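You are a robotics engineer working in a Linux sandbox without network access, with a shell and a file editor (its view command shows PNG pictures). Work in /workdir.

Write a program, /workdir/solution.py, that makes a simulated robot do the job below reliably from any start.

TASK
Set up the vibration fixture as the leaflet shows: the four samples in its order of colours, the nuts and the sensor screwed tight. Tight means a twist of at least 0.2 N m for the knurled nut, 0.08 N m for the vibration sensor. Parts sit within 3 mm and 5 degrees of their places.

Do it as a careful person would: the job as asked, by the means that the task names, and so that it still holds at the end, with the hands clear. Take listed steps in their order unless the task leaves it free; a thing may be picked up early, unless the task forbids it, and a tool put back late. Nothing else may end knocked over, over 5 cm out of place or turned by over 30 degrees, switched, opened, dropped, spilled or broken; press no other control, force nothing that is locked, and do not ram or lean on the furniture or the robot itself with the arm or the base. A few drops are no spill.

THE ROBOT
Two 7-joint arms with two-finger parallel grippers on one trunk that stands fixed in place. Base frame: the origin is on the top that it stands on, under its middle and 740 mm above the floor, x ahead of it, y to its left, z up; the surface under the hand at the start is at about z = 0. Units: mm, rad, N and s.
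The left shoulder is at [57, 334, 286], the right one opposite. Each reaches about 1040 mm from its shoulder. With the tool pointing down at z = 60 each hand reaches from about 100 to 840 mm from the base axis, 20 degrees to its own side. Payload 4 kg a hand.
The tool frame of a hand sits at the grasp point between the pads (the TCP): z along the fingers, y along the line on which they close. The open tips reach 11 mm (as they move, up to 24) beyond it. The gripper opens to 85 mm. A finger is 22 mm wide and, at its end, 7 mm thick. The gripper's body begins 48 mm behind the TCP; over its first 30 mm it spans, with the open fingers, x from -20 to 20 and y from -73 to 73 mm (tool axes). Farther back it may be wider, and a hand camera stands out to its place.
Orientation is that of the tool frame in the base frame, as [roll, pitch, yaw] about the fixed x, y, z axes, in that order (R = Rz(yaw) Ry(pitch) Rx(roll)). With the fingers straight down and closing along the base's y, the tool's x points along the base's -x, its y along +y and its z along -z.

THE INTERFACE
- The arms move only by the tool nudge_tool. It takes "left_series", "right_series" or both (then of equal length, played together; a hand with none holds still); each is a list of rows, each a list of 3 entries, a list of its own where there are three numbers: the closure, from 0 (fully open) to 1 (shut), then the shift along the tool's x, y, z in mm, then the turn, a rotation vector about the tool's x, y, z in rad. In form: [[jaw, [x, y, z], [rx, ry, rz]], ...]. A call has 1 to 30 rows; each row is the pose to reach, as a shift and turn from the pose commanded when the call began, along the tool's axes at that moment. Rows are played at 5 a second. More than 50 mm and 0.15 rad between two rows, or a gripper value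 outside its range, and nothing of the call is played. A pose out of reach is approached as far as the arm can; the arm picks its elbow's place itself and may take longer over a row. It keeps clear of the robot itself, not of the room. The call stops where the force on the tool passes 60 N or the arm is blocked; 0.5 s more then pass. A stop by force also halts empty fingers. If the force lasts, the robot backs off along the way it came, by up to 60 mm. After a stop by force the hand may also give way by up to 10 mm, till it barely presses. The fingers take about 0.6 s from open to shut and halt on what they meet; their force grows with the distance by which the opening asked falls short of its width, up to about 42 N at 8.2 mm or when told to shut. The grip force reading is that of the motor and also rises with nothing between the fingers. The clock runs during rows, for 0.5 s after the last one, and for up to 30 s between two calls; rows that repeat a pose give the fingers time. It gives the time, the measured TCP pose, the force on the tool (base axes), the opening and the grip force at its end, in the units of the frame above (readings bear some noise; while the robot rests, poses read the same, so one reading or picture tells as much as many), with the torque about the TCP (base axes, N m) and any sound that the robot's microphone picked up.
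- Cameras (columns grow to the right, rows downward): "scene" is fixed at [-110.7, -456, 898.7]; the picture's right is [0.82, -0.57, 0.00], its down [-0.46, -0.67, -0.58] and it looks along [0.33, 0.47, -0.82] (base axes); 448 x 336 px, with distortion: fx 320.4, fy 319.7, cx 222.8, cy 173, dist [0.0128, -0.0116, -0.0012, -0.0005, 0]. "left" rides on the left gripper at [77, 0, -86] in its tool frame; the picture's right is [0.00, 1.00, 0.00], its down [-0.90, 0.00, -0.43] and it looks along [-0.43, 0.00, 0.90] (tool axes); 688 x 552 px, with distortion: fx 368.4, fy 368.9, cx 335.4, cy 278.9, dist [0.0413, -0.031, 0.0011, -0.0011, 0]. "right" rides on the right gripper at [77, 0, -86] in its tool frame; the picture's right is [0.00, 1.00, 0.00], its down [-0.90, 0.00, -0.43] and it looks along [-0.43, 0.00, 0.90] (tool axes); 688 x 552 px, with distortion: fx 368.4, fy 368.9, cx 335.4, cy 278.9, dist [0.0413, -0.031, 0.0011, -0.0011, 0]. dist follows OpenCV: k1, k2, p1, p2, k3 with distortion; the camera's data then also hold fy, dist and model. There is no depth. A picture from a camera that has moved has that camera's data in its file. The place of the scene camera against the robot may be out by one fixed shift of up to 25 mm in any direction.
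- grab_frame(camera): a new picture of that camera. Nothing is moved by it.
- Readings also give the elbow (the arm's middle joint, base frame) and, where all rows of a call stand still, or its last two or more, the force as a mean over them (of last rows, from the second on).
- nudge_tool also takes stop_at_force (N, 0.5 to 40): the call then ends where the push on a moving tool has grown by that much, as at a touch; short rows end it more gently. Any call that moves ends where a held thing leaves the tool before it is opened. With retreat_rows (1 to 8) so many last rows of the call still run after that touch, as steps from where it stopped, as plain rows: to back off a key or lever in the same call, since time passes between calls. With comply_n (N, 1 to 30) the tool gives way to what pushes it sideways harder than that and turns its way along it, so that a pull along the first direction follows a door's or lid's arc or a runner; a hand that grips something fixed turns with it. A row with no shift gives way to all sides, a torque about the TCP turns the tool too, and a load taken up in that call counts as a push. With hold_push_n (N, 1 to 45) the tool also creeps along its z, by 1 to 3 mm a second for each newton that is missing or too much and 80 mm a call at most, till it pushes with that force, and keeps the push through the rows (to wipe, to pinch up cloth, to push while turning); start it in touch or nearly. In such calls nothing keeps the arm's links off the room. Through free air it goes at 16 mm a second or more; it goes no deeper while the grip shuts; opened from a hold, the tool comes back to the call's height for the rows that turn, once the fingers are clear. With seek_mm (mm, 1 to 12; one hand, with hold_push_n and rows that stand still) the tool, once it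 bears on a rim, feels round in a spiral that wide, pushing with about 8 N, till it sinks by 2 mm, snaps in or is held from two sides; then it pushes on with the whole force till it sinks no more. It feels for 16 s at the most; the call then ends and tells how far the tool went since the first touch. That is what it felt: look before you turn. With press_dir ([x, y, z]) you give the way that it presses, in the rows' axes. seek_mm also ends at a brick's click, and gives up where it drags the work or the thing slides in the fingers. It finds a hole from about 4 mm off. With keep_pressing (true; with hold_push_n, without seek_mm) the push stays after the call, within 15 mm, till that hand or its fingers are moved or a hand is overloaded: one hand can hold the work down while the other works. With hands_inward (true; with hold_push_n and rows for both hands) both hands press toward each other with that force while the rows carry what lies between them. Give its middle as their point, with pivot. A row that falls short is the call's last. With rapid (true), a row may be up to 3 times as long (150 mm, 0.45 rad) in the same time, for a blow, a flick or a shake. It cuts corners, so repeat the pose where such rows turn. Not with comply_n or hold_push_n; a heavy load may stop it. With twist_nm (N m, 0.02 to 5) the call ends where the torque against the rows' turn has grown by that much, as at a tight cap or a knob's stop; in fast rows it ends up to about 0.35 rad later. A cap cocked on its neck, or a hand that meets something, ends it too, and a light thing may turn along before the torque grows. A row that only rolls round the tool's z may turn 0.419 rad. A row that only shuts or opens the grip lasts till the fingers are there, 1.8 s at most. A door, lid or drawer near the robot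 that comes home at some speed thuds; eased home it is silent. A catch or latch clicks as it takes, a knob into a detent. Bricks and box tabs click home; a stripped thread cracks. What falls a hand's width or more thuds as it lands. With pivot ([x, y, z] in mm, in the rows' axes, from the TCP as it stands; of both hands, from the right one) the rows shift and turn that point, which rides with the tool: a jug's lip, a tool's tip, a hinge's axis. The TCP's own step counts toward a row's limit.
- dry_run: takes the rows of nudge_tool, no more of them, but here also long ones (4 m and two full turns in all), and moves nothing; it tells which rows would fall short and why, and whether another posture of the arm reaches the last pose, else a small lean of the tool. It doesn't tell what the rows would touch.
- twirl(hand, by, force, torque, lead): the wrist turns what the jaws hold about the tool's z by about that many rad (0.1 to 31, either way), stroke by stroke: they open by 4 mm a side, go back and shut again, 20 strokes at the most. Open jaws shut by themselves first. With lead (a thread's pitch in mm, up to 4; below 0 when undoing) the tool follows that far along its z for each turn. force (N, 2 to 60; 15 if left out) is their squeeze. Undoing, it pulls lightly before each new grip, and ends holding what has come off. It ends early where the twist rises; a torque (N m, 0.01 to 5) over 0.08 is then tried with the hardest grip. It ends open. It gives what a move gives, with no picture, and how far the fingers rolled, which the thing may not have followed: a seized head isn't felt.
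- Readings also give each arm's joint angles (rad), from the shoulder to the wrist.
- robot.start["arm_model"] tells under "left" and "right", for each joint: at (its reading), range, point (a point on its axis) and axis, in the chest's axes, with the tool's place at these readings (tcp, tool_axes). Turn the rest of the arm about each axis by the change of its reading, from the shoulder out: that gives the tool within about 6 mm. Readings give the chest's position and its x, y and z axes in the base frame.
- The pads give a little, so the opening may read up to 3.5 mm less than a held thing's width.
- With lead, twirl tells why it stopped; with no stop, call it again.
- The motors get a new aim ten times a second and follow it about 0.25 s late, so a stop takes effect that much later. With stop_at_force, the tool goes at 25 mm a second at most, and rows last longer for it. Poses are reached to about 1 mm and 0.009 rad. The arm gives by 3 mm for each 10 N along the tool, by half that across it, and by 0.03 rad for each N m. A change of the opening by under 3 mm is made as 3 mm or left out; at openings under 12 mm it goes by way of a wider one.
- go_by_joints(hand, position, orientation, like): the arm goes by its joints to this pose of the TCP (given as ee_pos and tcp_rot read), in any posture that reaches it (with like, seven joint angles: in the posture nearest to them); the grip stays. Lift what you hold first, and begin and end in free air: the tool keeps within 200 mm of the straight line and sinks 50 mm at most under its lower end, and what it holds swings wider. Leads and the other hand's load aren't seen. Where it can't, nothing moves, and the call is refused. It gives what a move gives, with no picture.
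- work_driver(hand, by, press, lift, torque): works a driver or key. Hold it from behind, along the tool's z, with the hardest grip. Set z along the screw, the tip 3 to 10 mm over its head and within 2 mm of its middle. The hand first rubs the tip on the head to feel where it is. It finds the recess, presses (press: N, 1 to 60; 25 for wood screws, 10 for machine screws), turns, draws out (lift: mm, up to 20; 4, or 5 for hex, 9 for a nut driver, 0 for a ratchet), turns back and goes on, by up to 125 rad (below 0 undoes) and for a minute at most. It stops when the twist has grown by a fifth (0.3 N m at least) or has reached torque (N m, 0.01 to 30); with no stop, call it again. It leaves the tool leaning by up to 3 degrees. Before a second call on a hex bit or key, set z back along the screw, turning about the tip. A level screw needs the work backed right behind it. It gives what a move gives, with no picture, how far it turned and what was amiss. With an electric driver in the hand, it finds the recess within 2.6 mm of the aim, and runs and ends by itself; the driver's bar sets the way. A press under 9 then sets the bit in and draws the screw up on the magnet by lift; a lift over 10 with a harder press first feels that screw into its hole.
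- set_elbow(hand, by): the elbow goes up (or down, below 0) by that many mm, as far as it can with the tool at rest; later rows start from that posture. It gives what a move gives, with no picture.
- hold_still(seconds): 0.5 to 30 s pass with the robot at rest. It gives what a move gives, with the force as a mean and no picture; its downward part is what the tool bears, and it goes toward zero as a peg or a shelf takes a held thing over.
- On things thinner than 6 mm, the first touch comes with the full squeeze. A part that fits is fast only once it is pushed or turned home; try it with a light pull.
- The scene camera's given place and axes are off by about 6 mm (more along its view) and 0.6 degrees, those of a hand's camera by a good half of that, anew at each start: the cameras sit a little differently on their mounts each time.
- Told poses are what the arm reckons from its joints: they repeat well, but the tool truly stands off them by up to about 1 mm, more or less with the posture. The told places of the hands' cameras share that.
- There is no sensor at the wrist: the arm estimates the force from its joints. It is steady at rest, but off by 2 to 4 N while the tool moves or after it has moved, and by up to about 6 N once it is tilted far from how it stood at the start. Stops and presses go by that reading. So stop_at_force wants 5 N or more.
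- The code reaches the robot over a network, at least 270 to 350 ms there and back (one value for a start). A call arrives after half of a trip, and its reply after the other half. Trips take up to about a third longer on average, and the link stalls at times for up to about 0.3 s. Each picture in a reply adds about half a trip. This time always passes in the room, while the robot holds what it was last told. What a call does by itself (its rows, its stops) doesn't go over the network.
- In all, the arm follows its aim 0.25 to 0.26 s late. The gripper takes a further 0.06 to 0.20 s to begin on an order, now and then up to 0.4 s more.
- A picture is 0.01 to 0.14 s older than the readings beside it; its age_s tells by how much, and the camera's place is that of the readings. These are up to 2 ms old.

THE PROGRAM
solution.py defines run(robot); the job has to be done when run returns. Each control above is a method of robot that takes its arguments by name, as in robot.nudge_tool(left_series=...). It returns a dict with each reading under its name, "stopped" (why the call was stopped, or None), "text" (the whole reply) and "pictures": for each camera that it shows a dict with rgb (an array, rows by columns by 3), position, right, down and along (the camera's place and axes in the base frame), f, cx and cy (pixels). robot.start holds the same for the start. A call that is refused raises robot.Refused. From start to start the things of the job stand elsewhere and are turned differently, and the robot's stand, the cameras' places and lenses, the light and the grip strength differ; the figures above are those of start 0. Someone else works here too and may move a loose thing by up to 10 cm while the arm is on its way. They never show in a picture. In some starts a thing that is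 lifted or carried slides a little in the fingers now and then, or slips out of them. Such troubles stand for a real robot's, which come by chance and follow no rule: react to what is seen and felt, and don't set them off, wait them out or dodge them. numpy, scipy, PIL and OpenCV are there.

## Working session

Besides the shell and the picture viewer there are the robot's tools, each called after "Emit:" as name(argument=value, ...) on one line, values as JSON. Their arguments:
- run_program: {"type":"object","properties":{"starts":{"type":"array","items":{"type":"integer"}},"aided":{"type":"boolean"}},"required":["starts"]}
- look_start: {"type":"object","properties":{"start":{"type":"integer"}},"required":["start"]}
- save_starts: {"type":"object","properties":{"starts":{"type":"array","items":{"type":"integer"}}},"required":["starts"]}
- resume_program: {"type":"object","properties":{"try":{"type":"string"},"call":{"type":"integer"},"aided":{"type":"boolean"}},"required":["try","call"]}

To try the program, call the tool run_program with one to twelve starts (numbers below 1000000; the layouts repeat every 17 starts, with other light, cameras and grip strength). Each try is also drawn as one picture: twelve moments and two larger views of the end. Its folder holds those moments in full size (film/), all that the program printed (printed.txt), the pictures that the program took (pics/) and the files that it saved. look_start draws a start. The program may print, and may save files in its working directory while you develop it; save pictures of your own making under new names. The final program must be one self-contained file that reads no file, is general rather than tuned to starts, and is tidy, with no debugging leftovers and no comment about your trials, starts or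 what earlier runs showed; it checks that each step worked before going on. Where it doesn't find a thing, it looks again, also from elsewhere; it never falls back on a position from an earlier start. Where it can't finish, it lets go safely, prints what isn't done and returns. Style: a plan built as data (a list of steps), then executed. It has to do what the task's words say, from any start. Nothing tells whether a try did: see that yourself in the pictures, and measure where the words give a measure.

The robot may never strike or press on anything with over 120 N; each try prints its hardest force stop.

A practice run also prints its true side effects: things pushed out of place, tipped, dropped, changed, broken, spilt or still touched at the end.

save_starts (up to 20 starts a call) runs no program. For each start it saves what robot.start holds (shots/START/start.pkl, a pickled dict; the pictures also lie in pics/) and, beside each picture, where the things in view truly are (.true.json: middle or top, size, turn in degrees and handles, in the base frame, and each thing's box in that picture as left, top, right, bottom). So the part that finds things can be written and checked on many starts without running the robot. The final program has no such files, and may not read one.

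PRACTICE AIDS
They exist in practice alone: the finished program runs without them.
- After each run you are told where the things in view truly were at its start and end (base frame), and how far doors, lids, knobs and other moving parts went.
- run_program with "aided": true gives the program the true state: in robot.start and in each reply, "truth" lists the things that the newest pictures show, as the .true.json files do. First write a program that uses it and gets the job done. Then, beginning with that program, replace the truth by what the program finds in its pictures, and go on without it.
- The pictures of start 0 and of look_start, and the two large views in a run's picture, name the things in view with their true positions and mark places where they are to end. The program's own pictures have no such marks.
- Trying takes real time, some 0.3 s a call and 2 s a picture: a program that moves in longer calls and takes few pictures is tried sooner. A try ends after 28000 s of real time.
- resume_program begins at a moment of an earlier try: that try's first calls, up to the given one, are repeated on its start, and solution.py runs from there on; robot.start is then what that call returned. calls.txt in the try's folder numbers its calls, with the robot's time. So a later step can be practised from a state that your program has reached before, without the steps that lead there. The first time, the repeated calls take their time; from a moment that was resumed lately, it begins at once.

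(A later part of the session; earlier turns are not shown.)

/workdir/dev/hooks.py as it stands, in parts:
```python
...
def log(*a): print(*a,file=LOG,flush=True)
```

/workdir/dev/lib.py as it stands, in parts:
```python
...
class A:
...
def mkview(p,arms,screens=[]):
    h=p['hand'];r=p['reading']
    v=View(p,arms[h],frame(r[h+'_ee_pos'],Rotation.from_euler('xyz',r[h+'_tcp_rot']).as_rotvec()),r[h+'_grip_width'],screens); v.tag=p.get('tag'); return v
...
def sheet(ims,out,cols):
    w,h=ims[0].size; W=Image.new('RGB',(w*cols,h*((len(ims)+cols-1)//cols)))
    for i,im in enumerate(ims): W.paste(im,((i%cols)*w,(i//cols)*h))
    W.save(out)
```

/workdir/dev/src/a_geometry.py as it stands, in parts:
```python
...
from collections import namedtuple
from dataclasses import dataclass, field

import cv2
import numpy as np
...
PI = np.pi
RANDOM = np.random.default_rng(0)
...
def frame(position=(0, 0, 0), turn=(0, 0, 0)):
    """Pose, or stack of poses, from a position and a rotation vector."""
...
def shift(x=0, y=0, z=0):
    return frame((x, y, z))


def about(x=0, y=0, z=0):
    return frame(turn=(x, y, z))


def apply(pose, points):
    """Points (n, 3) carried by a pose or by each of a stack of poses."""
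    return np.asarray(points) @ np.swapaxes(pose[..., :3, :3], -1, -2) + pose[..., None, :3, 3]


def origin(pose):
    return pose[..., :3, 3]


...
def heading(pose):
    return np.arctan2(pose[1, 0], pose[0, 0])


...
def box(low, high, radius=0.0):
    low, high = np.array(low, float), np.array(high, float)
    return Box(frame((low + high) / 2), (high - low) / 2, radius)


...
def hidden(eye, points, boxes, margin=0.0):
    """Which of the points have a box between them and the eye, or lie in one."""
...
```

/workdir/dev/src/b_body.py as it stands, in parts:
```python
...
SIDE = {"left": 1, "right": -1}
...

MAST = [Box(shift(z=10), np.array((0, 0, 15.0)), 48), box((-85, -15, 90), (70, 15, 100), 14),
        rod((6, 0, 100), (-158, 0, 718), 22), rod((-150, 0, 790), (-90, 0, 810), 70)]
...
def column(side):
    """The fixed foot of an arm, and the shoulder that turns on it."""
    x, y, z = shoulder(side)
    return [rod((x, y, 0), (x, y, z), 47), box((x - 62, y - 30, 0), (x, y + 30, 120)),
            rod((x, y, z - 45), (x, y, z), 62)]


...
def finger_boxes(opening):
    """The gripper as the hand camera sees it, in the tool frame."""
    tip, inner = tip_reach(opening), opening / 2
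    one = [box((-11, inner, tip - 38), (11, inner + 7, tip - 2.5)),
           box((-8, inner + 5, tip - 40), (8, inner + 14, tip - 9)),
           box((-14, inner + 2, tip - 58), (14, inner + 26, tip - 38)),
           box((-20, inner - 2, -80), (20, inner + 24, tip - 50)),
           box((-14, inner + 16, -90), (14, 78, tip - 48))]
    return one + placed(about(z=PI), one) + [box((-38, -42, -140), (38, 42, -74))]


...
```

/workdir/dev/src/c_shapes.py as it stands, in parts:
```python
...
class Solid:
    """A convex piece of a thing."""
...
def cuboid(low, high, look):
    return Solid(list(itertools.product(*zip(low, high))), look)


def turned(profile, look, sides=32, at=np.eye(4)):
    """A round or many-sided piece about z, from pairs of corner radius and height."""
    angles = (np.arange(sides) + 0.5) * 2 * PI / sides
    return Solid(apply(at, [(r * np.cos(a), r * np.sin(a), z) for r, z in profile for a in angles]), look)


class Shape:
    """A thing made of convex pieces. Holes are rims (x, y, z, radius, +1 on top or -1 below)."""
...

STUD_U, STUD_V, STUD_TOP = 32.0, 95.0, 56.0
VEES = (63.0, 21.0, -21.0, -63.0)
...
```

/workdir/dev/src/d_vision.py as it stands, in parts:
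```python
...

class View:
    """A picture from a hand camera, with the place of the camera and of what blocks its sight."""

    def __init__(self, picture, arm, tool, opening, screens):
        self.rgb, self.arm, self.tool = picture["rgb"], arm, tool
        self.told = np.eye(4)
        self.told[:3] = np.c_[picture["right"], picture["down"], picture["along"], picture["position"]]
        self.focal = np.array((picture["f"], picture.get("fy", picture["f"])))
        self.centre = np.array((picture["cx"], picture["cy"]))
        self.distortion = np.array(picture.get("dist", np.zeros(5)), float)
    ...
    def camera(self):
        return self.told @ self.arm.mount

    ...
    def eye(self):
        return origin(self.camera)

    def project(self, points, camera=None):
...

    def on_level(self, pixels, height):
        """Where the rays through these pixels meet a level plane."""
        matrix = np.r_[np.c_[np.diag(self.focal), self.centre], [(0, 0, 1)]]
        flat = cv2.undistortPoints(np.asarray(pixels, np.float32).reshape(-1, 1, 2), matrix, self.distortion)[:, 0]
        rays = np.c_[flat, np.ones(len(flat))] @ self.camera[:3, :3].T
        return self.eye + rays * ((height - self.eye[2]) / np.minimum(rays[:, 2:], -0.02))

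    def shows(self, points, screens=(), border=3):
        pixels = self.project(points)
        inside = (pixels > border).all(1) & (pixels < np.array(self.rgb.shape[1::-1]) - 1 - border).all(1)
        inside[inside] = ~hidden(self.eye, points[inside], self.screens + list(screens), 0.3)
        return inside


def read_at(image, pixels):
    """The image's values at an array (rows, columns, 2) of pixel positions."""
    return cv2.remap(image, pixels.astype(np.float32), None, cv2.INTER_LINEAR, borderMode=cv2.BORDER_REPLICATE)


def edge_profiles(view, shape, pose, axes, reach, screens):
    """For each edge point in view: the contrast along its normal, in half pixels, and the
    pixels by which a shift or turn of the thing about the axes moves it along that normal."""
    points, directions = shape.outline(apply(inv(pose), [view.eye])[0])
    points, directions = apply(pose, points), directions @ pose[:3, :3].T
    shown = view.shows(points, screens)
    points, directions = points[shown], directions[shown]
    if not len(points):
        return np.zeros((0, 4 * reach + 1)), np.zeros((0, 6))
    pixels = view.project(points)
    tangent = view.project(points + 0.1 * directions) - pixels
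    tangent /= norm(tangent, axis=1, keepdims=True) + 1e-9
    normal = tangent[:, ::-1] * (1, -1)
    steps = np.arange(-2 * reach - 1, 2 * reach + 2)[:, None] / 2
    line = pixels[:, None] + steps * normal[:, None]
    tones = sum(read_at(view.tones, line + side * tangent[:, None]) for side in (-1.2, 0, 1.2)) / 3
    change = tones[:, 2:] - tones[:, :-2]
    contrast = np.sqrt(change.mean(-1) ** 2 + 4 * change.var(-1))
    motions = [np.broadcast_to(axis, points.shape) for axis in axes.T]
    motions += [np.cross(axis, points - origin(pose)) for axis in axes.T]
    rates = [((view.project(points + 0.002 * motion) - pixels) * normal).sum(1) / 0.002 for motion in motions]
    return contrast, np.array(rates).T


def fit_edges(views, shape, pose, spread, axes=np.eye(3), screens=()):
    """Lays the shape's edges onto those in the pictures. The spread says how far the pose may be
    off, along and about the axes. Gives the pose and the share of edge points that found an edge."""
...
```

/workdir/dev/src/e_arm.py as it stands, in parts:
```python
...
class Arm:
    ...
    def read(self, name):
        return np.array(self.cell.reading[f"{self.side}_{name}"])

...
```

View /workdir/dev/scenes.png

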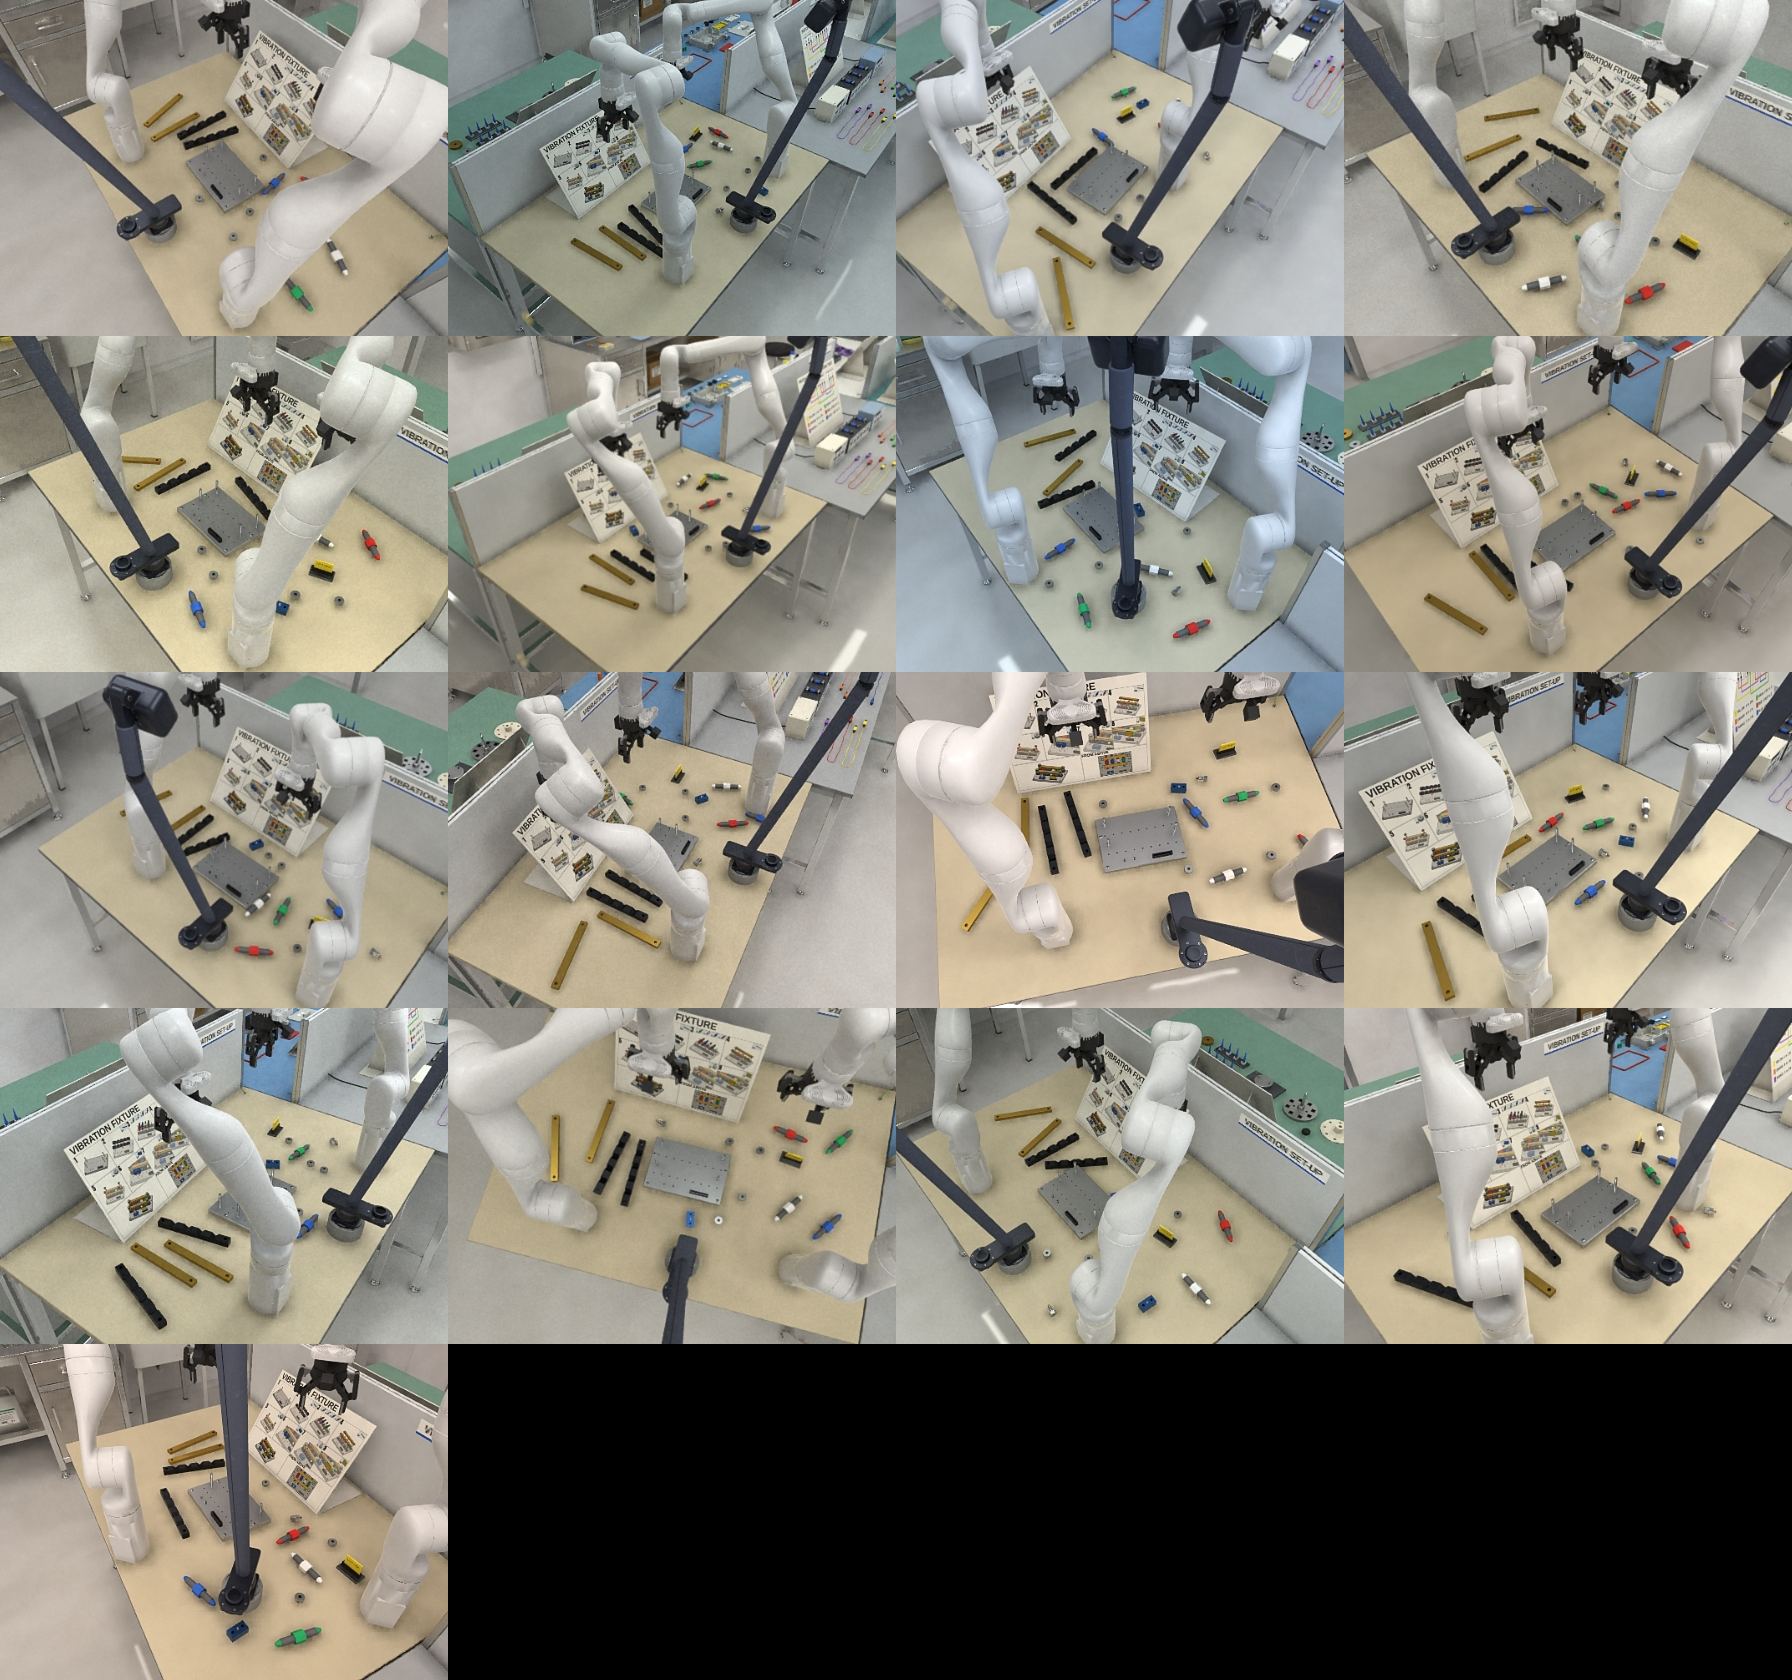

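```bash
cd /workdir; cat > dev/t.py <<'E'
exec(open('dev/lib.py').read())
cal=pickle.load(open('dev/cal0.pkl','rb')); arms={h:A(h,cal[h]) for h in cal}
V=[mkview(p,arms) for f in('004','006') for p in pickle.load(open(f'runs/{f}_start10/pics.pkl','rb'))]
pts=np.array([(200,-230,0),(260,-200,0),(470,30,0),(430,300,0),(150,200,0),(260,430,0),(480,-360,0)],float)
for v in V[::2]:
    ok=v.shows(pts); u=v.project(pts).astype(int)
    print(v.arm.side[0],v.tag,v.eye.round(),[ (i,v.rgb[y-3:y+4,x-3:x+4].reshape(-1,3).mean(0).round().astype(int).tolist(),int(norm((x-344,y-276)))) for i,(x,y) in enumerate(u) if ok[i]][:4])
E
python3 dev/t.py | cut -c1-220
```

```text
l plate [191.  38. 338.] [(0, [174, 162, 136], 375), (1, [171, 158, 133], 292), (2, [175, 162, 136], 94), (3, [158, 148, 124], 237)]
l plate [191.  38. 254.] [(2, [199, 184, 155], 114), (3, [181, 170, 142], 285)]
l plate [247. 140. 255.] [(0, [184, 171, 144], 324), (1, [183, 170, 144], 261), (2, [174, 161, 135], 146), (6, [183, 170, 144], 306)]
l plate [273.  35. 278.] [(2, [181, 167, 140], 262), (3, [165, 155, 129], 295)]
l plate [293.  57. 276.] [(0, [210, 196, 164], 326), (1, [214, 200, 168], 301)]
l plate [176.  58. 329.] [(0, [171, 159, 133], 367), (1, [168, 155, 131], 285), (2, [173, 160, 134], 89), (3, [159, 148, 124], 246)]
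l saddle [315. 327. 212.] [(3, [154, 144, 120], 210), (5, [104, 93, 71], 169)]
l bar [357. 329. 205.] [(3, [151, 141, 117], 256), (5, [109, 97, 72], 169)]
r plate [292.  42. 272.] [(2, [144, 138, 118], 175), (3, [128, 125, 105], 342), (4, [160, 154, 132], 347)]
r plate [263. -45. 267.] [(2, [151, 145, 124], 154), (3, [135, 131, 111], 227), (4, [164, 159, 137], 302), (5, [116, 110, 88], 349)]
r plate [271.  27. 281.] [(3, [37, 37, 35], 257), (4, [179, 172, 149], 264)]
r plate [293.  21. 281.] [(2, [159, 153, 131], 329), (3, [141, 138, 116], 344), (4, [165, 159, 136], 174)]
r plate [185. -28. 253.] [(2, [165, 159, 137], 140), (3, [147, 142, 123], 168), (4, [171, 166, 142], 303), (5, [128, 122, 100], 320)]
r block [ 245. -153.  205.] [(0, [167, 162, 140], 155), (1, [156, 151, 130], 43)]
r block [192. -77. 193.] [(0, [164, 158, 135], 140), (1, [169, 164, 141], 33), (6, [181, 175, 150], 200)]
r sensor [ 134. -213.  189.] [(0, [155, 149, 127], 133), (1, [161, 155, 134], 72), (2, [33, 32, 30], 266)]
r green [ 114. -119.  185.] [(0, [152, 147, 126], 13), (1, [154, 149, 127], 108), (6, [169, 163, 141], 265)]
r green [ 69. -54. 134.] [(0, [168, 163, 140], 26), (1, [170, 164, 141], 96), (6, [94, 91, 81], 139)]
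r tag [ 140. -278.  262.] [(0, [155, 149, 128], 190), (1, [155, 150, 128], 135), (2, [66, 65, 57], 293), (6, [172, 166, 143], 119)]
r nut [ 113. -177.  215.] [(0, [166, 160, 137], 232), (1, [167, 161, 138], 274), (6, [171, 165, 143], 169)]
r nut [  69. -139.  141.] [(0, [180, 174, 149], 253), (1, [178, 172, 149], 291), (6, [183, 177, 153], 139)]
r jaw [129.  51. 299.] [(0, [189, 182, 157], 242), (1, [195, 189, 164], 197), (2, [186, 179, 153], 363), (6, [200, 193, 166], 53)]
r jaw [129.  51. 299.] [(0, [177, 171, 147], 242), (1, [184, 178, 154], 196), (2, [174, 167, 143], 363), (6, [188, 180, 156], 53)]
r jaw [129.  51. 299.] [(0, [173, 167, 143], 241), (1, [179, 174, 150], 196), (2, [168, 162, 139], 363), (6, [182, 176, 151], 53)]
l plate [277. -50. 271.] [(2, [184, 171, 144], 290), (4, [186, 173, 145], 143), (5, [129, 113, 79], 212)]
l saddle [326. 315. 211.] [(3, [165, 154, 128], 218), (5, [106, 96, 76], 162)]
l bar [366. 323. 205.] [(3, [156, 145, 120], 272), (5, [113, 101, 78], 162)]
l pins [215. -45. 191.] [(3, [163, 152, 127], 235), (4, [180, 167, 140], 71), (5, [138, 118, 77], 142)]
l slot [207.  -1. 246.] [(1, [186, 173, 146], 305), (4, [194, 180, 151], 348)]
l slot [365.   3. 183.] [(4, [182, 169, 142], 275)]
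l stud [ 268. -185.  233.] [(2, [195, 181, 152], 251), (3, [173, 162, 136], 165), (4, [191, 177, 149], 113), (5, [148, 124, 72], 143)]
l mast [293.   1. 303.] [(4, [182, 169, 142], 381)]
l leaf [268. 174. 472.] [(2, [198, 184, 155], 179), (3, [165, 154, 128], 186)]
r plate [280.  51. 290.] [(2, [157, 150, 129], 170), (3, [141, 137, 117], 311), (4, [175, 168, 144], 314)]
r plate [271.  49. 290.] [(0, [165, 159, 137], 332), (1, [170, 164, 142], 308)]
r block [ 303. -100.  149.] [(2, [171, 165, 141], 206)]
r sensor [ 439. -178.  186.] []
r sensor [ 321. -179.  143.] [(6, [205, 198, 171], 330)]
r green [ 354. -281.  190.] [(1, [173, 168, 146], 310), (6, [158, 152, 131], 230)]
r green [ 466. -277.  147.] [(0, [183, 176, 152], 104), (1, [185, 179, 155], 139)]
r tag [ 520. -186.  181.] [(6, [178, 171, 148], 71)]
r tag [ 635. -276.  165.] [(0, [172, 166, 144], 139), (1, [171, 166, 143], 142), (6, [164, 158, 137], 120)]
```

```bash
cd /workdir; python3 - <<'E'
import re
p='dev/src/c_shapes.py'; s=open(p).read()
s=s[:s.index('STUD_U, STUD_V')]+'''STUD_U, STUD_V, STUD_TOP = 32.0, 96.0, 55.0
VEES = (63.0, 21.0, -21.0, -63.0)
PLATE_TOP = 18.0
BLOCK_AT, SLOT_AT = (-85.0, 45.0), (-90.0, -50.0)
STUDS = [(u, v) for u in (STUD_U, -STUD_U) for v in (STUD_V, -STUD_V)]
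PLATE_DOTS = np.array([(u, v, 0.0) for u in (0, -58) for v in range(-100, 101, 25)])
LENGTHWISE = about(y=PI / 2)


def plate_shape():
    """Its origin is on the top face between the studs; x points to the back, y to the left."""
    (block_u, block_v), (slot_u, slot_v) = BLOCK_AT, SLOT_AT
    stud = ((4, 0), (4, STUD_TOP - 1.5), (3.2, STUD_TOP))
    return Shape([cuboid((-106, -120, -PLATE_TOP), (56, 120, 0), "grey"),
                  cuboid((slot_u - 4.8, slot_v - 28.7, 0), (slot_u + 4.8, slot_v + 28.7, 15), "black")]
                 + [turned(stud, "grey", 16, shift(u, v)) for u, v in STUDS]
                 + [turned(((3, 0), (3, 12)), "grey", 16, shift(block_u, block_v + v)) for v in (-14, 14)])


def saddle_shape():
    marks = (108, *VEES, -108)
    solids = [cuboid((-108, -11, -10), (108, 11, 0), "black")]
    for high, low in zip(marks, marks[1:]):
        top = (low + 10 * (low > -108), high - 10 * (high < 108))
        solids.append(Solid([(x, y, z) for y in (-11, 11) for z, span in ((0, (low, high)), (10, top)) for x in span],
                            "black"))
    return Shape(solids, [(x, 0, 10 * up, 4.6, up) for x in (-STUD_V, STUD_V) for up in (1, -1)], 3.0)


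def sample_shape(colour):
    return Shape([turned(((14.6, -13.5), (14.6, 13.5)), colour, 8, LENGTHWISE)]
                 + [turned(((9, 13.5 * end), (9, 45 * end)), "grey", at=LENGTHWISE) for end in (1, -1)]
                 + [turned(((7.5, 45 * end), (4, 57 * end)), colour, at=LENGTHWISE) for end in (1, -1)])


def leaflet_shape():
    """Its origin is the middle of the lower edge; x points away from the reader."""
    section = ((0, 0), (2, 0), (142, 265), (144, 264))
    return Shape([Solid([(x, y, z) for y in (-210, 210) for x, z in section], "white")], spacing=8.0)


PLATE, SADDLE, LEAFLET = plate_shape(), saddle_shape(), leaflet_shape()
BAR = Shape([cuboid((-108, -11, -6), (108, 11, 6), "gold")],
            [(x, 0, 6 * up, 4.6, up) for x in (-STUD_V, STUD_V) for up in (1, -1)], 3.0)
NUT = Shape([turned(((13, -7.5), (13, 7.5)), "grey")], [(0, 0, 7.5 * up, 4.6, up) for up in (1, -1)])
BLOCK = Shape([cuboid((-23, -12, -10), (23, 12, 10), "blue"), turned(((2.5, 10), (2.5, 17)), "grey", 16)],
              [(x, 0, 10 * up, 3.4, up) for x in (-14, 14) for up in (1, -1)], 2.0)
SENSOR = Shape([turned(((11, -13), (11, -4)), "chrome", 6), turned(((9, -4), (9, 12.5)), "chrome"),
                turned(((3, 12.5), (3, 19.5)), "gold", 16)], [(0, 0, -13, 3.0, -1)], 1.5)
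TAG = Shape([cuboid((-25, -1.5, -22.5), (25, 1.5, 22.5), "yellow")], spacing=2.0)
HOLDER = Shape([cuboid((-34, -18, 0), (34, 18, 8), "black"), cuboid((-28.7, -4.8, 8), (28.7, 4.8, 23), "black")])


'''
open(p,'w').write(s)
E
cat >> dev/lib.py <<'E'
def truth_pose(t):
    n=t['name']; c=np.array(t['centre']); y=np.radians(t['yaw'])
    if 'mated' in n: return sample_shape(n.split()[0]), shift(c[0],c[1],13.5)@about(z=y+PI/2)
    if n=='vee saddle': return SADDLE, shift(*c)@about(z=y)
    if n=='clamp bar': return BAR, shift(*c)@about(z=y)
    if n=='knurled nut': return NUT, shift(c[0],c[1],7.5)
    if n=='sensor block': return BLOCK, shift(c[0],c[1],10)@about(z=y)
    if n=='lot tag': return TAG, shift(c[0],c[1],30.5)@about(z=y)
    if n=='tag holder': return HOLDER, shift(c[0],c[1],0)@about(z=y)
    if n=='leaflet': return LEAFLET, shift(c[0],c[1],0)@about(z=y+PI/2)@shift(-96)
    if n=='vibration sensor': return SENSOR, shift(c[0],c[1],9.5)@about(z=y)@about(y=PI/2)@shift(z=-3.5)
def start_views(k):
    st=pickle.load(open(f'/workdir/shots/{k}/start.pkl','rb'))
    arms={h:A(h) for h in SIDE}
    V=[mkview(dict(st['pictures'][h],hand=h,reading=st),arms) for h in SIDE]
    T={}
    for h in('left','right','scene'):
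        for t in json.load(open(f'/workdir/shots/{k}/pics/000_{h}.true.json'))['things']: T[t['name'],tuple(t['centre'])]=t
    return V,list(T.values())
E
cat > dev/t.py <<'E'
exec(open('dev/lib.py').read())
import collections
F=collections.defaultdict(list)
def feats(v):
    t=cv2.GaussianBlur(np.log(v.rgb.astype(np.float32)+12),(0,0),1.0)
    f=np.stack((t.mean(-1),t[...,0]-t[...,2],t[...,1]-(t[...,0]+t[...,2])/2),-1)
    g=np.array([(x,y,0.) for x in range(0,450,10) for y in range(-450,450,10)]); g=g[v.shows(g)]
    s=read_at(f,v.project(g)[None])[0]; m=np.median(s,0)
    for _ in range(4): m=np.median(s[(np.abs(s-m)<(.4,.07,.04)).all(1)],0)
    w=(np.abs(f-m)<(.5,.06,.035)).all(-1).astype(np.float32)
    loc=(cv2.GaussianBlur(w*f[...,0],(0,0),20)+.02*m[0])/(cv2.GaussianBlur(w,(0,0),20)+.02)
    f=f-m; f[...,0]+=m[0]-loc
    return f,m
ims=[]
for k in range(17):
    V,T=start_views(k)
    for v in V:
        f,m=feats(v); F['table0'].append(m[None])
        if k in(1,6,9) : ims.append(Image.fromarray(np.hstack((v.rgb,np.clip(128+f*(120,300,300),0,255).astype(np.uint8)))[::-1,::-1]))
        for t in T:
            sh,P=truth_pose(t)
            if v.shows(apply(P,sh.skin)).mean()<.9 or 'leaf' in t['name']: continue
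            P,s=fit_edges([v],sh,P,(3,3,0,0,0,.03))
            if s<.5: continue
            for so in sh.solids[:2]:
                u=v.project(apply(P,so.points)); mk=np.zeros(f.shape[:2],np.uint8); cv2.fillConvexPoly(mk,cv2.convexHull(u.round().astype(np.int32)),1); mk=cv2.erode(mk,np.ones((5,5),np.uint8))
                if mk.sum()>10: F[t['name'][-6:]+' '+so.look].append(f[mk>0][RANDOM.integers(0,mk.sum(),200)])
for n,a in F.items():
    b=np.vstack(a); print(n,len(a),*[np.percentile(b[:,i],(3,20,50,80,97)).round(2) for i in range(3)])
sheet([i.resize((900,361)) for i in ims],'dev/m1.png',2)
E
python3 dev/t.py
```

```text
table0 34 [4.99 5.1  5.17 5.23 5.3 ] [0.15 0.19 0.24 0.27 0.29] [0.04 0.05 0.05 0.06 0.06]
d pair blue 6 [-0.83 -0.48 -0.4  -0.3  -0.26] [-1.44 -1.36 -1.3  -1.21 -0.95] [-0.14 -0.12 -0.11 -0.1  -0.07]
d pair grey 26 [-0.8  -0.58 -0.48 -0.41  0.29] [-0.38 -0.25 -0.23 -0.2   0.35] [-0.31 -0.05 -0.05 -0.04 -0.01]
ed nut grey 32 [-0.99 -0.38 -0.2   0.22  0.38] [-0.29 -0.25 -0.21 -0.11  0.02] [-0.05 -0.04 -0.04 -0.02  0.01]
d pair red 8 [-0.92 -0.67 -0.62 -0.58 -0.46] [-0.11  0.99  1.1   1.17  1.22] [-0.65 -0.63 -0.59 -0.53 -0.1 ]
d pair white 7 [-0.59  0.2   0.35  0.42  0.48] [-0.25 -0.21 -0.2  -0.18 -0.13] [-0.05 -0.04 -0.04 -0.03 -0.02]
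 block blue 12 [-1.15 -0.7  -0.54 -0.33 -0.22] [-1.27 -1.22 -1.15 -0.9  -0.54] [-0.06 -0.03 -0.01  0.    0.02]
ot tag yellow 12 [-1.22 -0.48 -0.3  -0.07  0.  ] [0.15 0.69 0.83 0.94 1.13] [0.07 0.3  0.37 0.41 0.49]
holder black 10 [-1.45 -1.12 -0.66 -0.36 -0.05] [-0.25 -0.18  0.29  0.83  1.  ] [-0.05 -0.03  0.12  0.36  0.44]
saddle black 14 [-1.9  -1.5  -1.12 -0.93 -0.74] [-0.4  -0.36 -0.3  -0.25 -0.09] [-0.08 -0.07 -0.06 -0.05 -0.02]
mp bar gold 7 [-0.82 -0.56 -0.28 -0.08  0.2 ] [0.44 0.65 0.74 0.8  0.93] [0.18 0.21 0.23 0.25 0.27]
sensor chrome 16 [-0.55 -0.31 -0.17  0.04  0.28] [-0.29 -0.23 -0.2  -0.09  0.01] [-0.06 -0.05 -0.04 -0.02  0.01]
d pair green 5 [-0.88 -0.64 -0.52 -0.41 -0.29] [-0.94 -0.89 -0.8  -0.64 -0.25] [-0.02  0.6   0.7   0.78  0.81]
 block grey 1 [-0.25 -0.18 -0.03  0.05  0.16] [-0.37 -0.34 -0.32 -0.29 -0.27] [-0.05 -0.05 -0.05 -0.05 -0.04]
```

View /workdir/dev/m1.png

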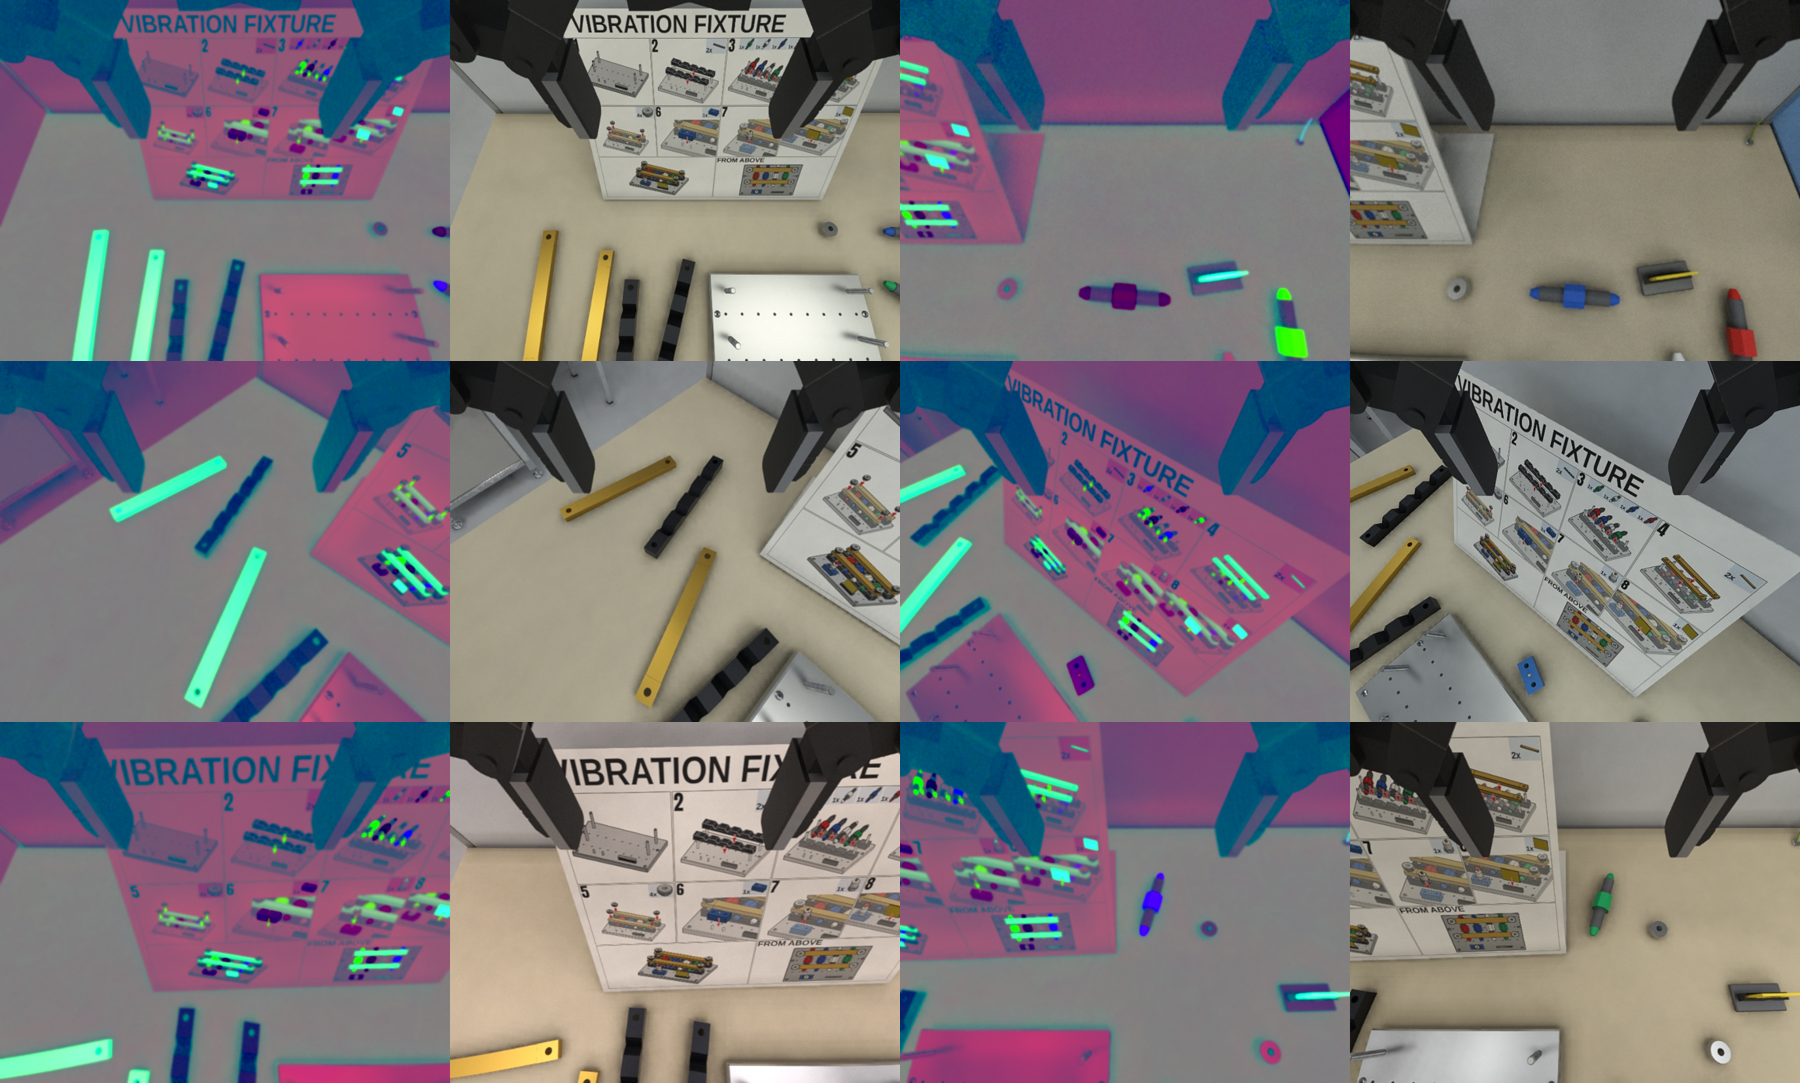

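```bash
cd /workdir; python3 - <<'E'
p='dev/src/a_geometry.py'; s=open(p).read()
s=s.replace("from dataclasses import dataclass, field\n","from dataclasses import dataclass\nfrom functools import cached_property, partial\n")
open(p,'w').write(s)
p='dev/src/b_body.py'; s=open(p).read()
s=s.replace("""    one = [box((-11, inner, tip - 38), (11, inner + 7, tip - 2.5)),
           box((-8, inner + 5, tip - 40), (8, inner + 14, tip - 9)),""","""    one = [box((-11.7, inner - 0.3, tip - 38), (11.7, inner + 8, tip - 1.5)),
           box((-9, inner + 5, tip - 40), (9, inner + 15, tip - 8)),""")
s=s.replace("box((-85, -15, 90), (70, 15, 100), 14)","box((-85, -15, 92), (70, 15, 106), 14)")
open(p,'w').write(s)
p='dev/src/d_vision.py'; s=open(p).read()
s=s.replace('''class View:
''','''# Ranges of lightness, warmth and greenness, each as the logarithm of a ratio to the table's.
MATERIALS = {
    "table": ((-0.5, -0.07, -0.04), (0.5, 0.07, 0.04)),
    "grey": ((-0.9, -0.5, -0.15), (3, -0.1, 0.06)),
    "chrome": ((-0.9, -0.5, -0.15), (3, -0.06, 0.06)),
    "white": ((-0.15, -0.4, -0.15), (3, -0.08, 0.06)),
    "black": ((-5, -0.6, -0.2), (-0.6, -0.04, 0.1)),
    "red": ((-5, 0.4, -2), (3, 3, -0.25)),
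    "blue": ((-1.6, -3, -0.4), (3, -0.55, 0.2)),
    "green": ((-5, -3, 0.25), (3, -0.2, 2)),
    "gold": ((-5, 0.25, 0.06), (3, 3, 0.36)),
    "yellow": ((-5, 0.3, 0.2), (3, 3, 2)),
}


class View:
''')
s=s.replace('''    def on_level(self, pixels, height):
        """Where the rays through these pixels meet a level plane."""
        matrix = np.r_[np.c_[np.diag(self.focal), self.centre], [(0, 0, 1)]]
        flat = cv2.undistortPoints(np.asarray(pixels, np.float32).reshape(-1, 1, 2), matrix, self.distortion)[:, 0]
        rays = np.c_[flat, np.ones(len(flat))] @ self.camera[:3, :3].T
''','''    def on_level(self, pixels, height):
        """Where the rays through these pixels meet a level plane."""
        matrix = np.r_[np.c_[np.diag(self.focal), self.centre], [(0, 0, 1)]]
        flat = cv2.undistortPoints(np.asarray(pixels, np.float32).reshape(-1, 1, 2), matrix, self.distortion)[:, 0]
        rays = np.c_[flat, np.ones(len(flat))] @ self.camera[:3, :3].T
''')
s=s.replace('''        return inside


def read_at''','''        return inside

    def sight(self, height, screens=()):
        """A mask of the pixels in which the level at this height is not blocked."""
        rows, columns = self.rgb.shape[:2]
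        grid = np.mgrid[1.5:columns:4, 1.5:rows:4].T
        points = self.on_level(grid.reshape(-1, 2), height)
        free = ~hidden(self.eye, points, self.screens + list(screens), 1.0)
        return cv2.resize(free.reshape(grid.shape[:2]).astype(np.float32), (columns, rows))

    @cached_property
    def colours(self):
        """Lightness, warmth and greenness of each pixel, against those of the table near it."""
        tones = cv2.GaussianBlur(np.log(self.rgb.astype(np.float32) + 12), (0, 0), 1.0)
        colours = tones @ np.array(((1 / 3, 1, -0.5), (1 / 3, 0, 1), (1 / 3, -1, -0.5)), np.float32)
        if self.arm.table_colour is None:
            samples = colours[self.sight(0) > 0.9][::7]
            typical = samples[np.argsort(samples[:, 1])[int(0.75 * len(samples))]]
            for _ in range(4):
                typical = np.median(samples[(np.abs(samples - typical) < (0.5, 0.07, 0.04)).all(1)], axis=0)
            self.arm.table_colour = typical
        colours -= self.arm.table_colour
        table = cv2.inRange(colours, *MATERIALS["table"]) / np.float32(255)
        overall = (table * colours[..., 0]).sum() / (table.sum() + 100)
        nearby = [cv2.blur(image, (61, 61)) for image in (table * colours[..., 0], table)]
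        colours[..., 0] -= (nearby[0] + 0.05 * overall) / (nearby[1] + 0.05)
        return colours

    @cached_property
    def materials(self):
        return {name: cv2.inRange(self.colours, *span) / np.float32(255) for name, span in MATERIALS.items()}


def read_at''')
s+='''def silhouettes(view, shape, pose):
    """The material and the outline in the picture of each piece of the shape, the lowest first."""
    pieces = sorted(((solid.look, apply(pose, solid.points)) for solid in shape.solids),
                    key=lambda piece: piece[1][:, 2].max())
    return [(look, cv2.convexHull(view.project(points).astype(np.float32))[:, 0]) for look, points in pieces]


def cut_out(image, corner, scale, size):
    matrix = scale * np.c_[np.eye(2), -corner]
    return cv2.warpAffine(image, matrix, tuple(int(length) for length in size), flags=cv2.INTER_LINEAR)


def match(view, sight, shape, pose, slack):
    """Slides the shape's silhouette over the picture by up to `slack` mm. Gives how well its
    materials fill it and end at its rim (1 at best), and the pose where they do so best."""
    pieces = silhouettes(view, shape, pose)
    corners = np.vstack([outline for _, outline in pieces])
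    scale = min(1.0, 80 / np.ptp(corners, axis=0).max())
    hull = cv2.convexHull(corners)
    rim = max(2, round(scale * cv2.contourArea(hull) / cv2.arcLength(hull, True)))
    corner = corners.min(0) - (rim + 2) / scale
    size = np.ceil(scale * np.ptp(corners, axis=0)).astype(int) + 2 * rim + 5
    looks = list({look for look, _ in pieces})
    labels = np.zeros(size[::-1], np.uint8)
    for look, outline in pieces:
        cv2.fillConvexPoly(labels, np.rint(16 * scale * (outline - corner)).astype(np.int32), looks.index(look) + 1,
                           shift=4)
    body = (labels > 0).astype(np.uint8)
    outside = 1 - cv2.dilate(body, np.ones((3, 3)))
    slide = int(scale * slack * view.focal[0] / norm(view.eye - origin(pose)))
    window = partial(cut_out, corner=corner - slide / scale, scale=scale, size=size + 2 * slide)
    free, gain = window(sight), 0.0
    for index, look in enumerate(looks, 1):
        inside = (labels == index).astype(np.uint8)
        around = cv2.dilate(inside, cv2.getStructuringElement(cv2.MORPH_ELLIPSE, (2 * rim + 3,) * 2)) * outside
        gain += cv2.matchTemplate(window(view.materials[look]) * free, np.float32(inside - 0.6 * around), cv2.TM_CCORR)
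    score = gain / np.maximum(cv2.matchTemplate(free, np.float32(body), cv2.TM_CCORR), 0.75 * body.sum())
    _, best, _, place = cv2.minMaxLoc(score)
    pixel = view.project(origin(pose))
    start, end = view.on_level([pixel, pixel + (np.array(place) - slide) / scale], origin(pose)[2])
    return best, shift(*(end - start)) @ pose


def patches(view, sight, look, height, size):
    """Points at this height where the picture shows the material over about this size."""
    pixels = size * view.focal[0] / (view.eye[2] - height)
    density = cv2.GaussianBlur(view.materials[look] * sight, (0, 0), np.clip(pixels / 4, 1.5, 20))
    density += 1e-4 * RANDOM.random(density.shape, np.float32)
    peaks = (density > 0.4) & (density == cv2.dilate(density, np.ones((int(1.5 * pixels) | 1,) * 2)))
    return view.on_level(np.argwhere(peaks)[:, ::-1], height) if peaks.any() else np.zeros((0, 3))


def best_match(view, sight, shape, rest, point, turns, slack):
    """The best match of a shape that lies in the pose `rest`, turned, near this point."""
    def tried(centre, yaws, slack):
        poses = [shift(*centre[:2]) @ about(z=yaw) @ rest for yaw in yaws]
        found = [(*match(view, sight, shape, pose, slack), yaw) for pose, yaw in zip(poses, yaws)]
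        return max(found, key=lambda one: one[0])

    score, pose, yaw = tried(point, turns, slack)
    if score > 0.2:
        step = turns[1] - turns[0] if len(turns) > 1 else 0.0
        score, pose, yaw = tried(origin(pose), np.unique(yaw + step * np.arange(-3, 4) / 4), 0.3 * slack)
    return score, pose


def dark_dots(view):
    """The middles of the small dark spots in the picture."""
    grey = cv2.cvtColor(view.rgb, cv2.COLOR_RGB2GRAY).astype(np.float32)
    ground = cv2.morphologyEx(cv2.GaussianBlur(grey, (0, 0), 0.8), cv2.MORPH_CLOSE,
                              cv2.getStructuringElement(cv2.MORPH_ELLIPSE, (17, 17)))
    darkness = 1 - grey / (ground + 1)
    stats = cv2.connectedComponentsWithStats(((darkness > 0.22) & (ground > 60)).astype(np.uint8))[2]
    middles = [(-99, -99)]
    for x, y, width, height, area in stats[1:]:
        if area > max(4, 0.5 * width * height) and max(width, height) < 16 and min(x, y) > 2:
            moments = cv2.moments(np.clip(darkness[y - 2:y + height + 2, x - 2:x + width + 2] - 0.1, 0, 1))
            middles.append((x - 2 + moments["m10"] / moments["m00"], y - 2 + moments["m01"] / moments["m00"]))
    return np.array(middles)


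def plate_dots(view, plate, screens=()):
    """The plate's holes that the picture shows, in the plate's frame, and their pixels."""
    dots, points = dark_dots(view), apply(plate, PLATE_DOTS)
    offsets = dots - view.project(points)[:, None]
    shown = view.shows(points, screens, border=10)
    near = offsets[shown][norm(offsets[shown], axis=2) < 8 * view.focal[0] / norm(view.eye - origin(plate))]
    misses = [norm(offsets - common, axis=2) for common in near] or [norm(offsets, axis=2)]
    miss = min(misses, key=lambda one: one.min(1).clip(0, 3).sum())
    paired = shown & (miss.min(1) < 3)
    return PLATE_DOTS[paired], dots[miss.argmin(1)[paired]]


def calibrate(sightings, plate):
    """From views of the plate's holes: how the camera sits on its mount, and the plate's pose."""
    spread = np.array((4, 4, 4, 0.01, 0.01, 0.01, 20, 20, 1.5, 0.003, 0.003, 0.1))

    def poses(values):
        values = values * spread
        return frame(values[:3], values[3:6]), plate @ frame(values[6:9], values[9:])

    def errors(values):
        mount, pose = poses(values)
        return np.concatenate([(view.project(apply(pose, points), view.told @ mount) - pixels).ravel() / 0.5
                               for view, points, pixels in sightings] + [values])

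    solution = least_squares(errors, np.zeros(12), loss="soft_l1")
    return *poses(solution.x), 0.5 * np.median(np.abs(solution.fun[:-12]))


'''
open(p,'w').write(s)
E
cat > dev/t.py <<'E'
exec(open('dev/lib.py').read())
ims=[]
for k in range(17):
    V,T=start_views(k); out=[]
    for v in V:
        t=time.time(); v.screens+=MAST+column('left')+column('right')
        si=v.sight(18); P=[p for p in patches(v,si,'grey',18,110) if 100<p[0]<480 and abs(p[1])<320]
        R=sorted([best_match(v,si,PLATE,shift(z=18),p,np.arange(-1.1,1.1,.2),90) for p in P],key=lambda r:-r[0])
        if R:
            q,s=fit_edges([v],PLATE,R[0][1],(5,5,0,0,0,.04))
            out.append((len(P),[round(r[0],2) for r in R[:3]],origin(q)[:2].round().tolist(),round(np.degrees(heading(q))),round(float(s),2),len(plate_dots(v,q)[0]),round(time.time()-t,1)))
    print(k,out)
E
python3 dev/t.py
```

```text
0 [(4, [0.88, 0.87, 0.86], [302.0, 53.0], 0, 0.81, 9, 0.6), (2, [0.82, 0.1], [307.0, 54.0], 0, 0.83, 9, 0.4)]
1 [(1, [0.85], [309.0, 45.0], -5, 0.33, 3, 0.3), (1, [0.11], [427.0, -309.0], -44, 0.07, 0, 0.3)]
2 [(1, [0.18], [308.0, -228.0], 4, 0.26, 0, 0.2)]
3 [(2, [0.72, 0.72], [321.0, 46.0], 12, 0.3, 1, 0.4), (1, [0.71], [329.0, 50.0], 19, 0.33, 0, 0.3)]
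4 [(3, [0.47, 0.46, 0.17], [337.0, 46.0], 16, 0.33, 0, 0.4), (3, [0.8, 0.79, 0.79], [292.0, 39.0], 0, 0.52, 1, 0.4)]
5 [(1, [0.89], [297.0, 56.0], 0, 0.95, 9, 0.3), (1, [0.18], [527.0, -184.0], -28, 0.12, 0, 0.3)]
6 [(1, [0.25], [368.0, 152.0], -43, 0.28, 1, 0.3), (2, [0.66, 0.47], [334.0, 120.0], -51, 0.33, 3, 0.4)]
7 [(2, [0.45, 0.45], [347.0, 45.0], 9, 0.24, 0, 0.4), (1, [0.26], [325.0, 27.0], 26, 0.2, 0, 0.3)]
8 [(2, [0.43, 0.28], [532.0, 127.0], -6, 0.35, 2, 0.4), (1, [0.56], [289.0, 105.0], 9, 0.28, 1, 0.3)]
9 [(2, [0.17, 0.14], [306.0, 22.0], 4, 0.32, 0, 0.3), (2, [0.44, 0.43], [316.0, 49.0], 9, 0.32, 0, 0.4)]
10 [(4, [0.73, 0.73, 0.72], [330.0, 47.0], -19, 0.29, 1, 0.5), (2, [0.65, 0.64], [323.0, 49.0], 17, 0.17, 1, 0.4)]
11 [(1, [0.5], [316.0, 55.0], -9, 0.37, 1, 0.3), (1, [0.19], [323.0, -29.0], 29, 0.18, 0, 0.3)]
12 [(4, [0.82, 0.8, 0.78], [322.0, 52.0], 0, 0.21, 0, 0.5), (2, [0.71, 0.7], [323.0, 49.0], 11, 0.17, 1, 0.4)]
13 [(4, [0.6, 0.58, 0.57], [330.0, 51.0], 4, 0.15, 0, 0.5), (6, [0.71, 0.71, 0.7], [329.0, 50.0], 16, 0.19, 1, 0.7)]
14 [(1, [0.25], [353.0, 49.0], -2, 0.2, 0, 0.3), (1, [0.64], [342.0, 53.0], 12, 0.35, 0, 0.3)]
15 [(4, [0.44, 0.41, 0.08], [500.0, 13.0], -1, 0.5, 1, 0.5)]
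16 [(1, [0.4], [391.0, 178.0], -59, 0.29, 0, 0.3), (2, [0.98, 0.39], [314.0, 108.0], -45, 0.64, 17, 0.4)]
```

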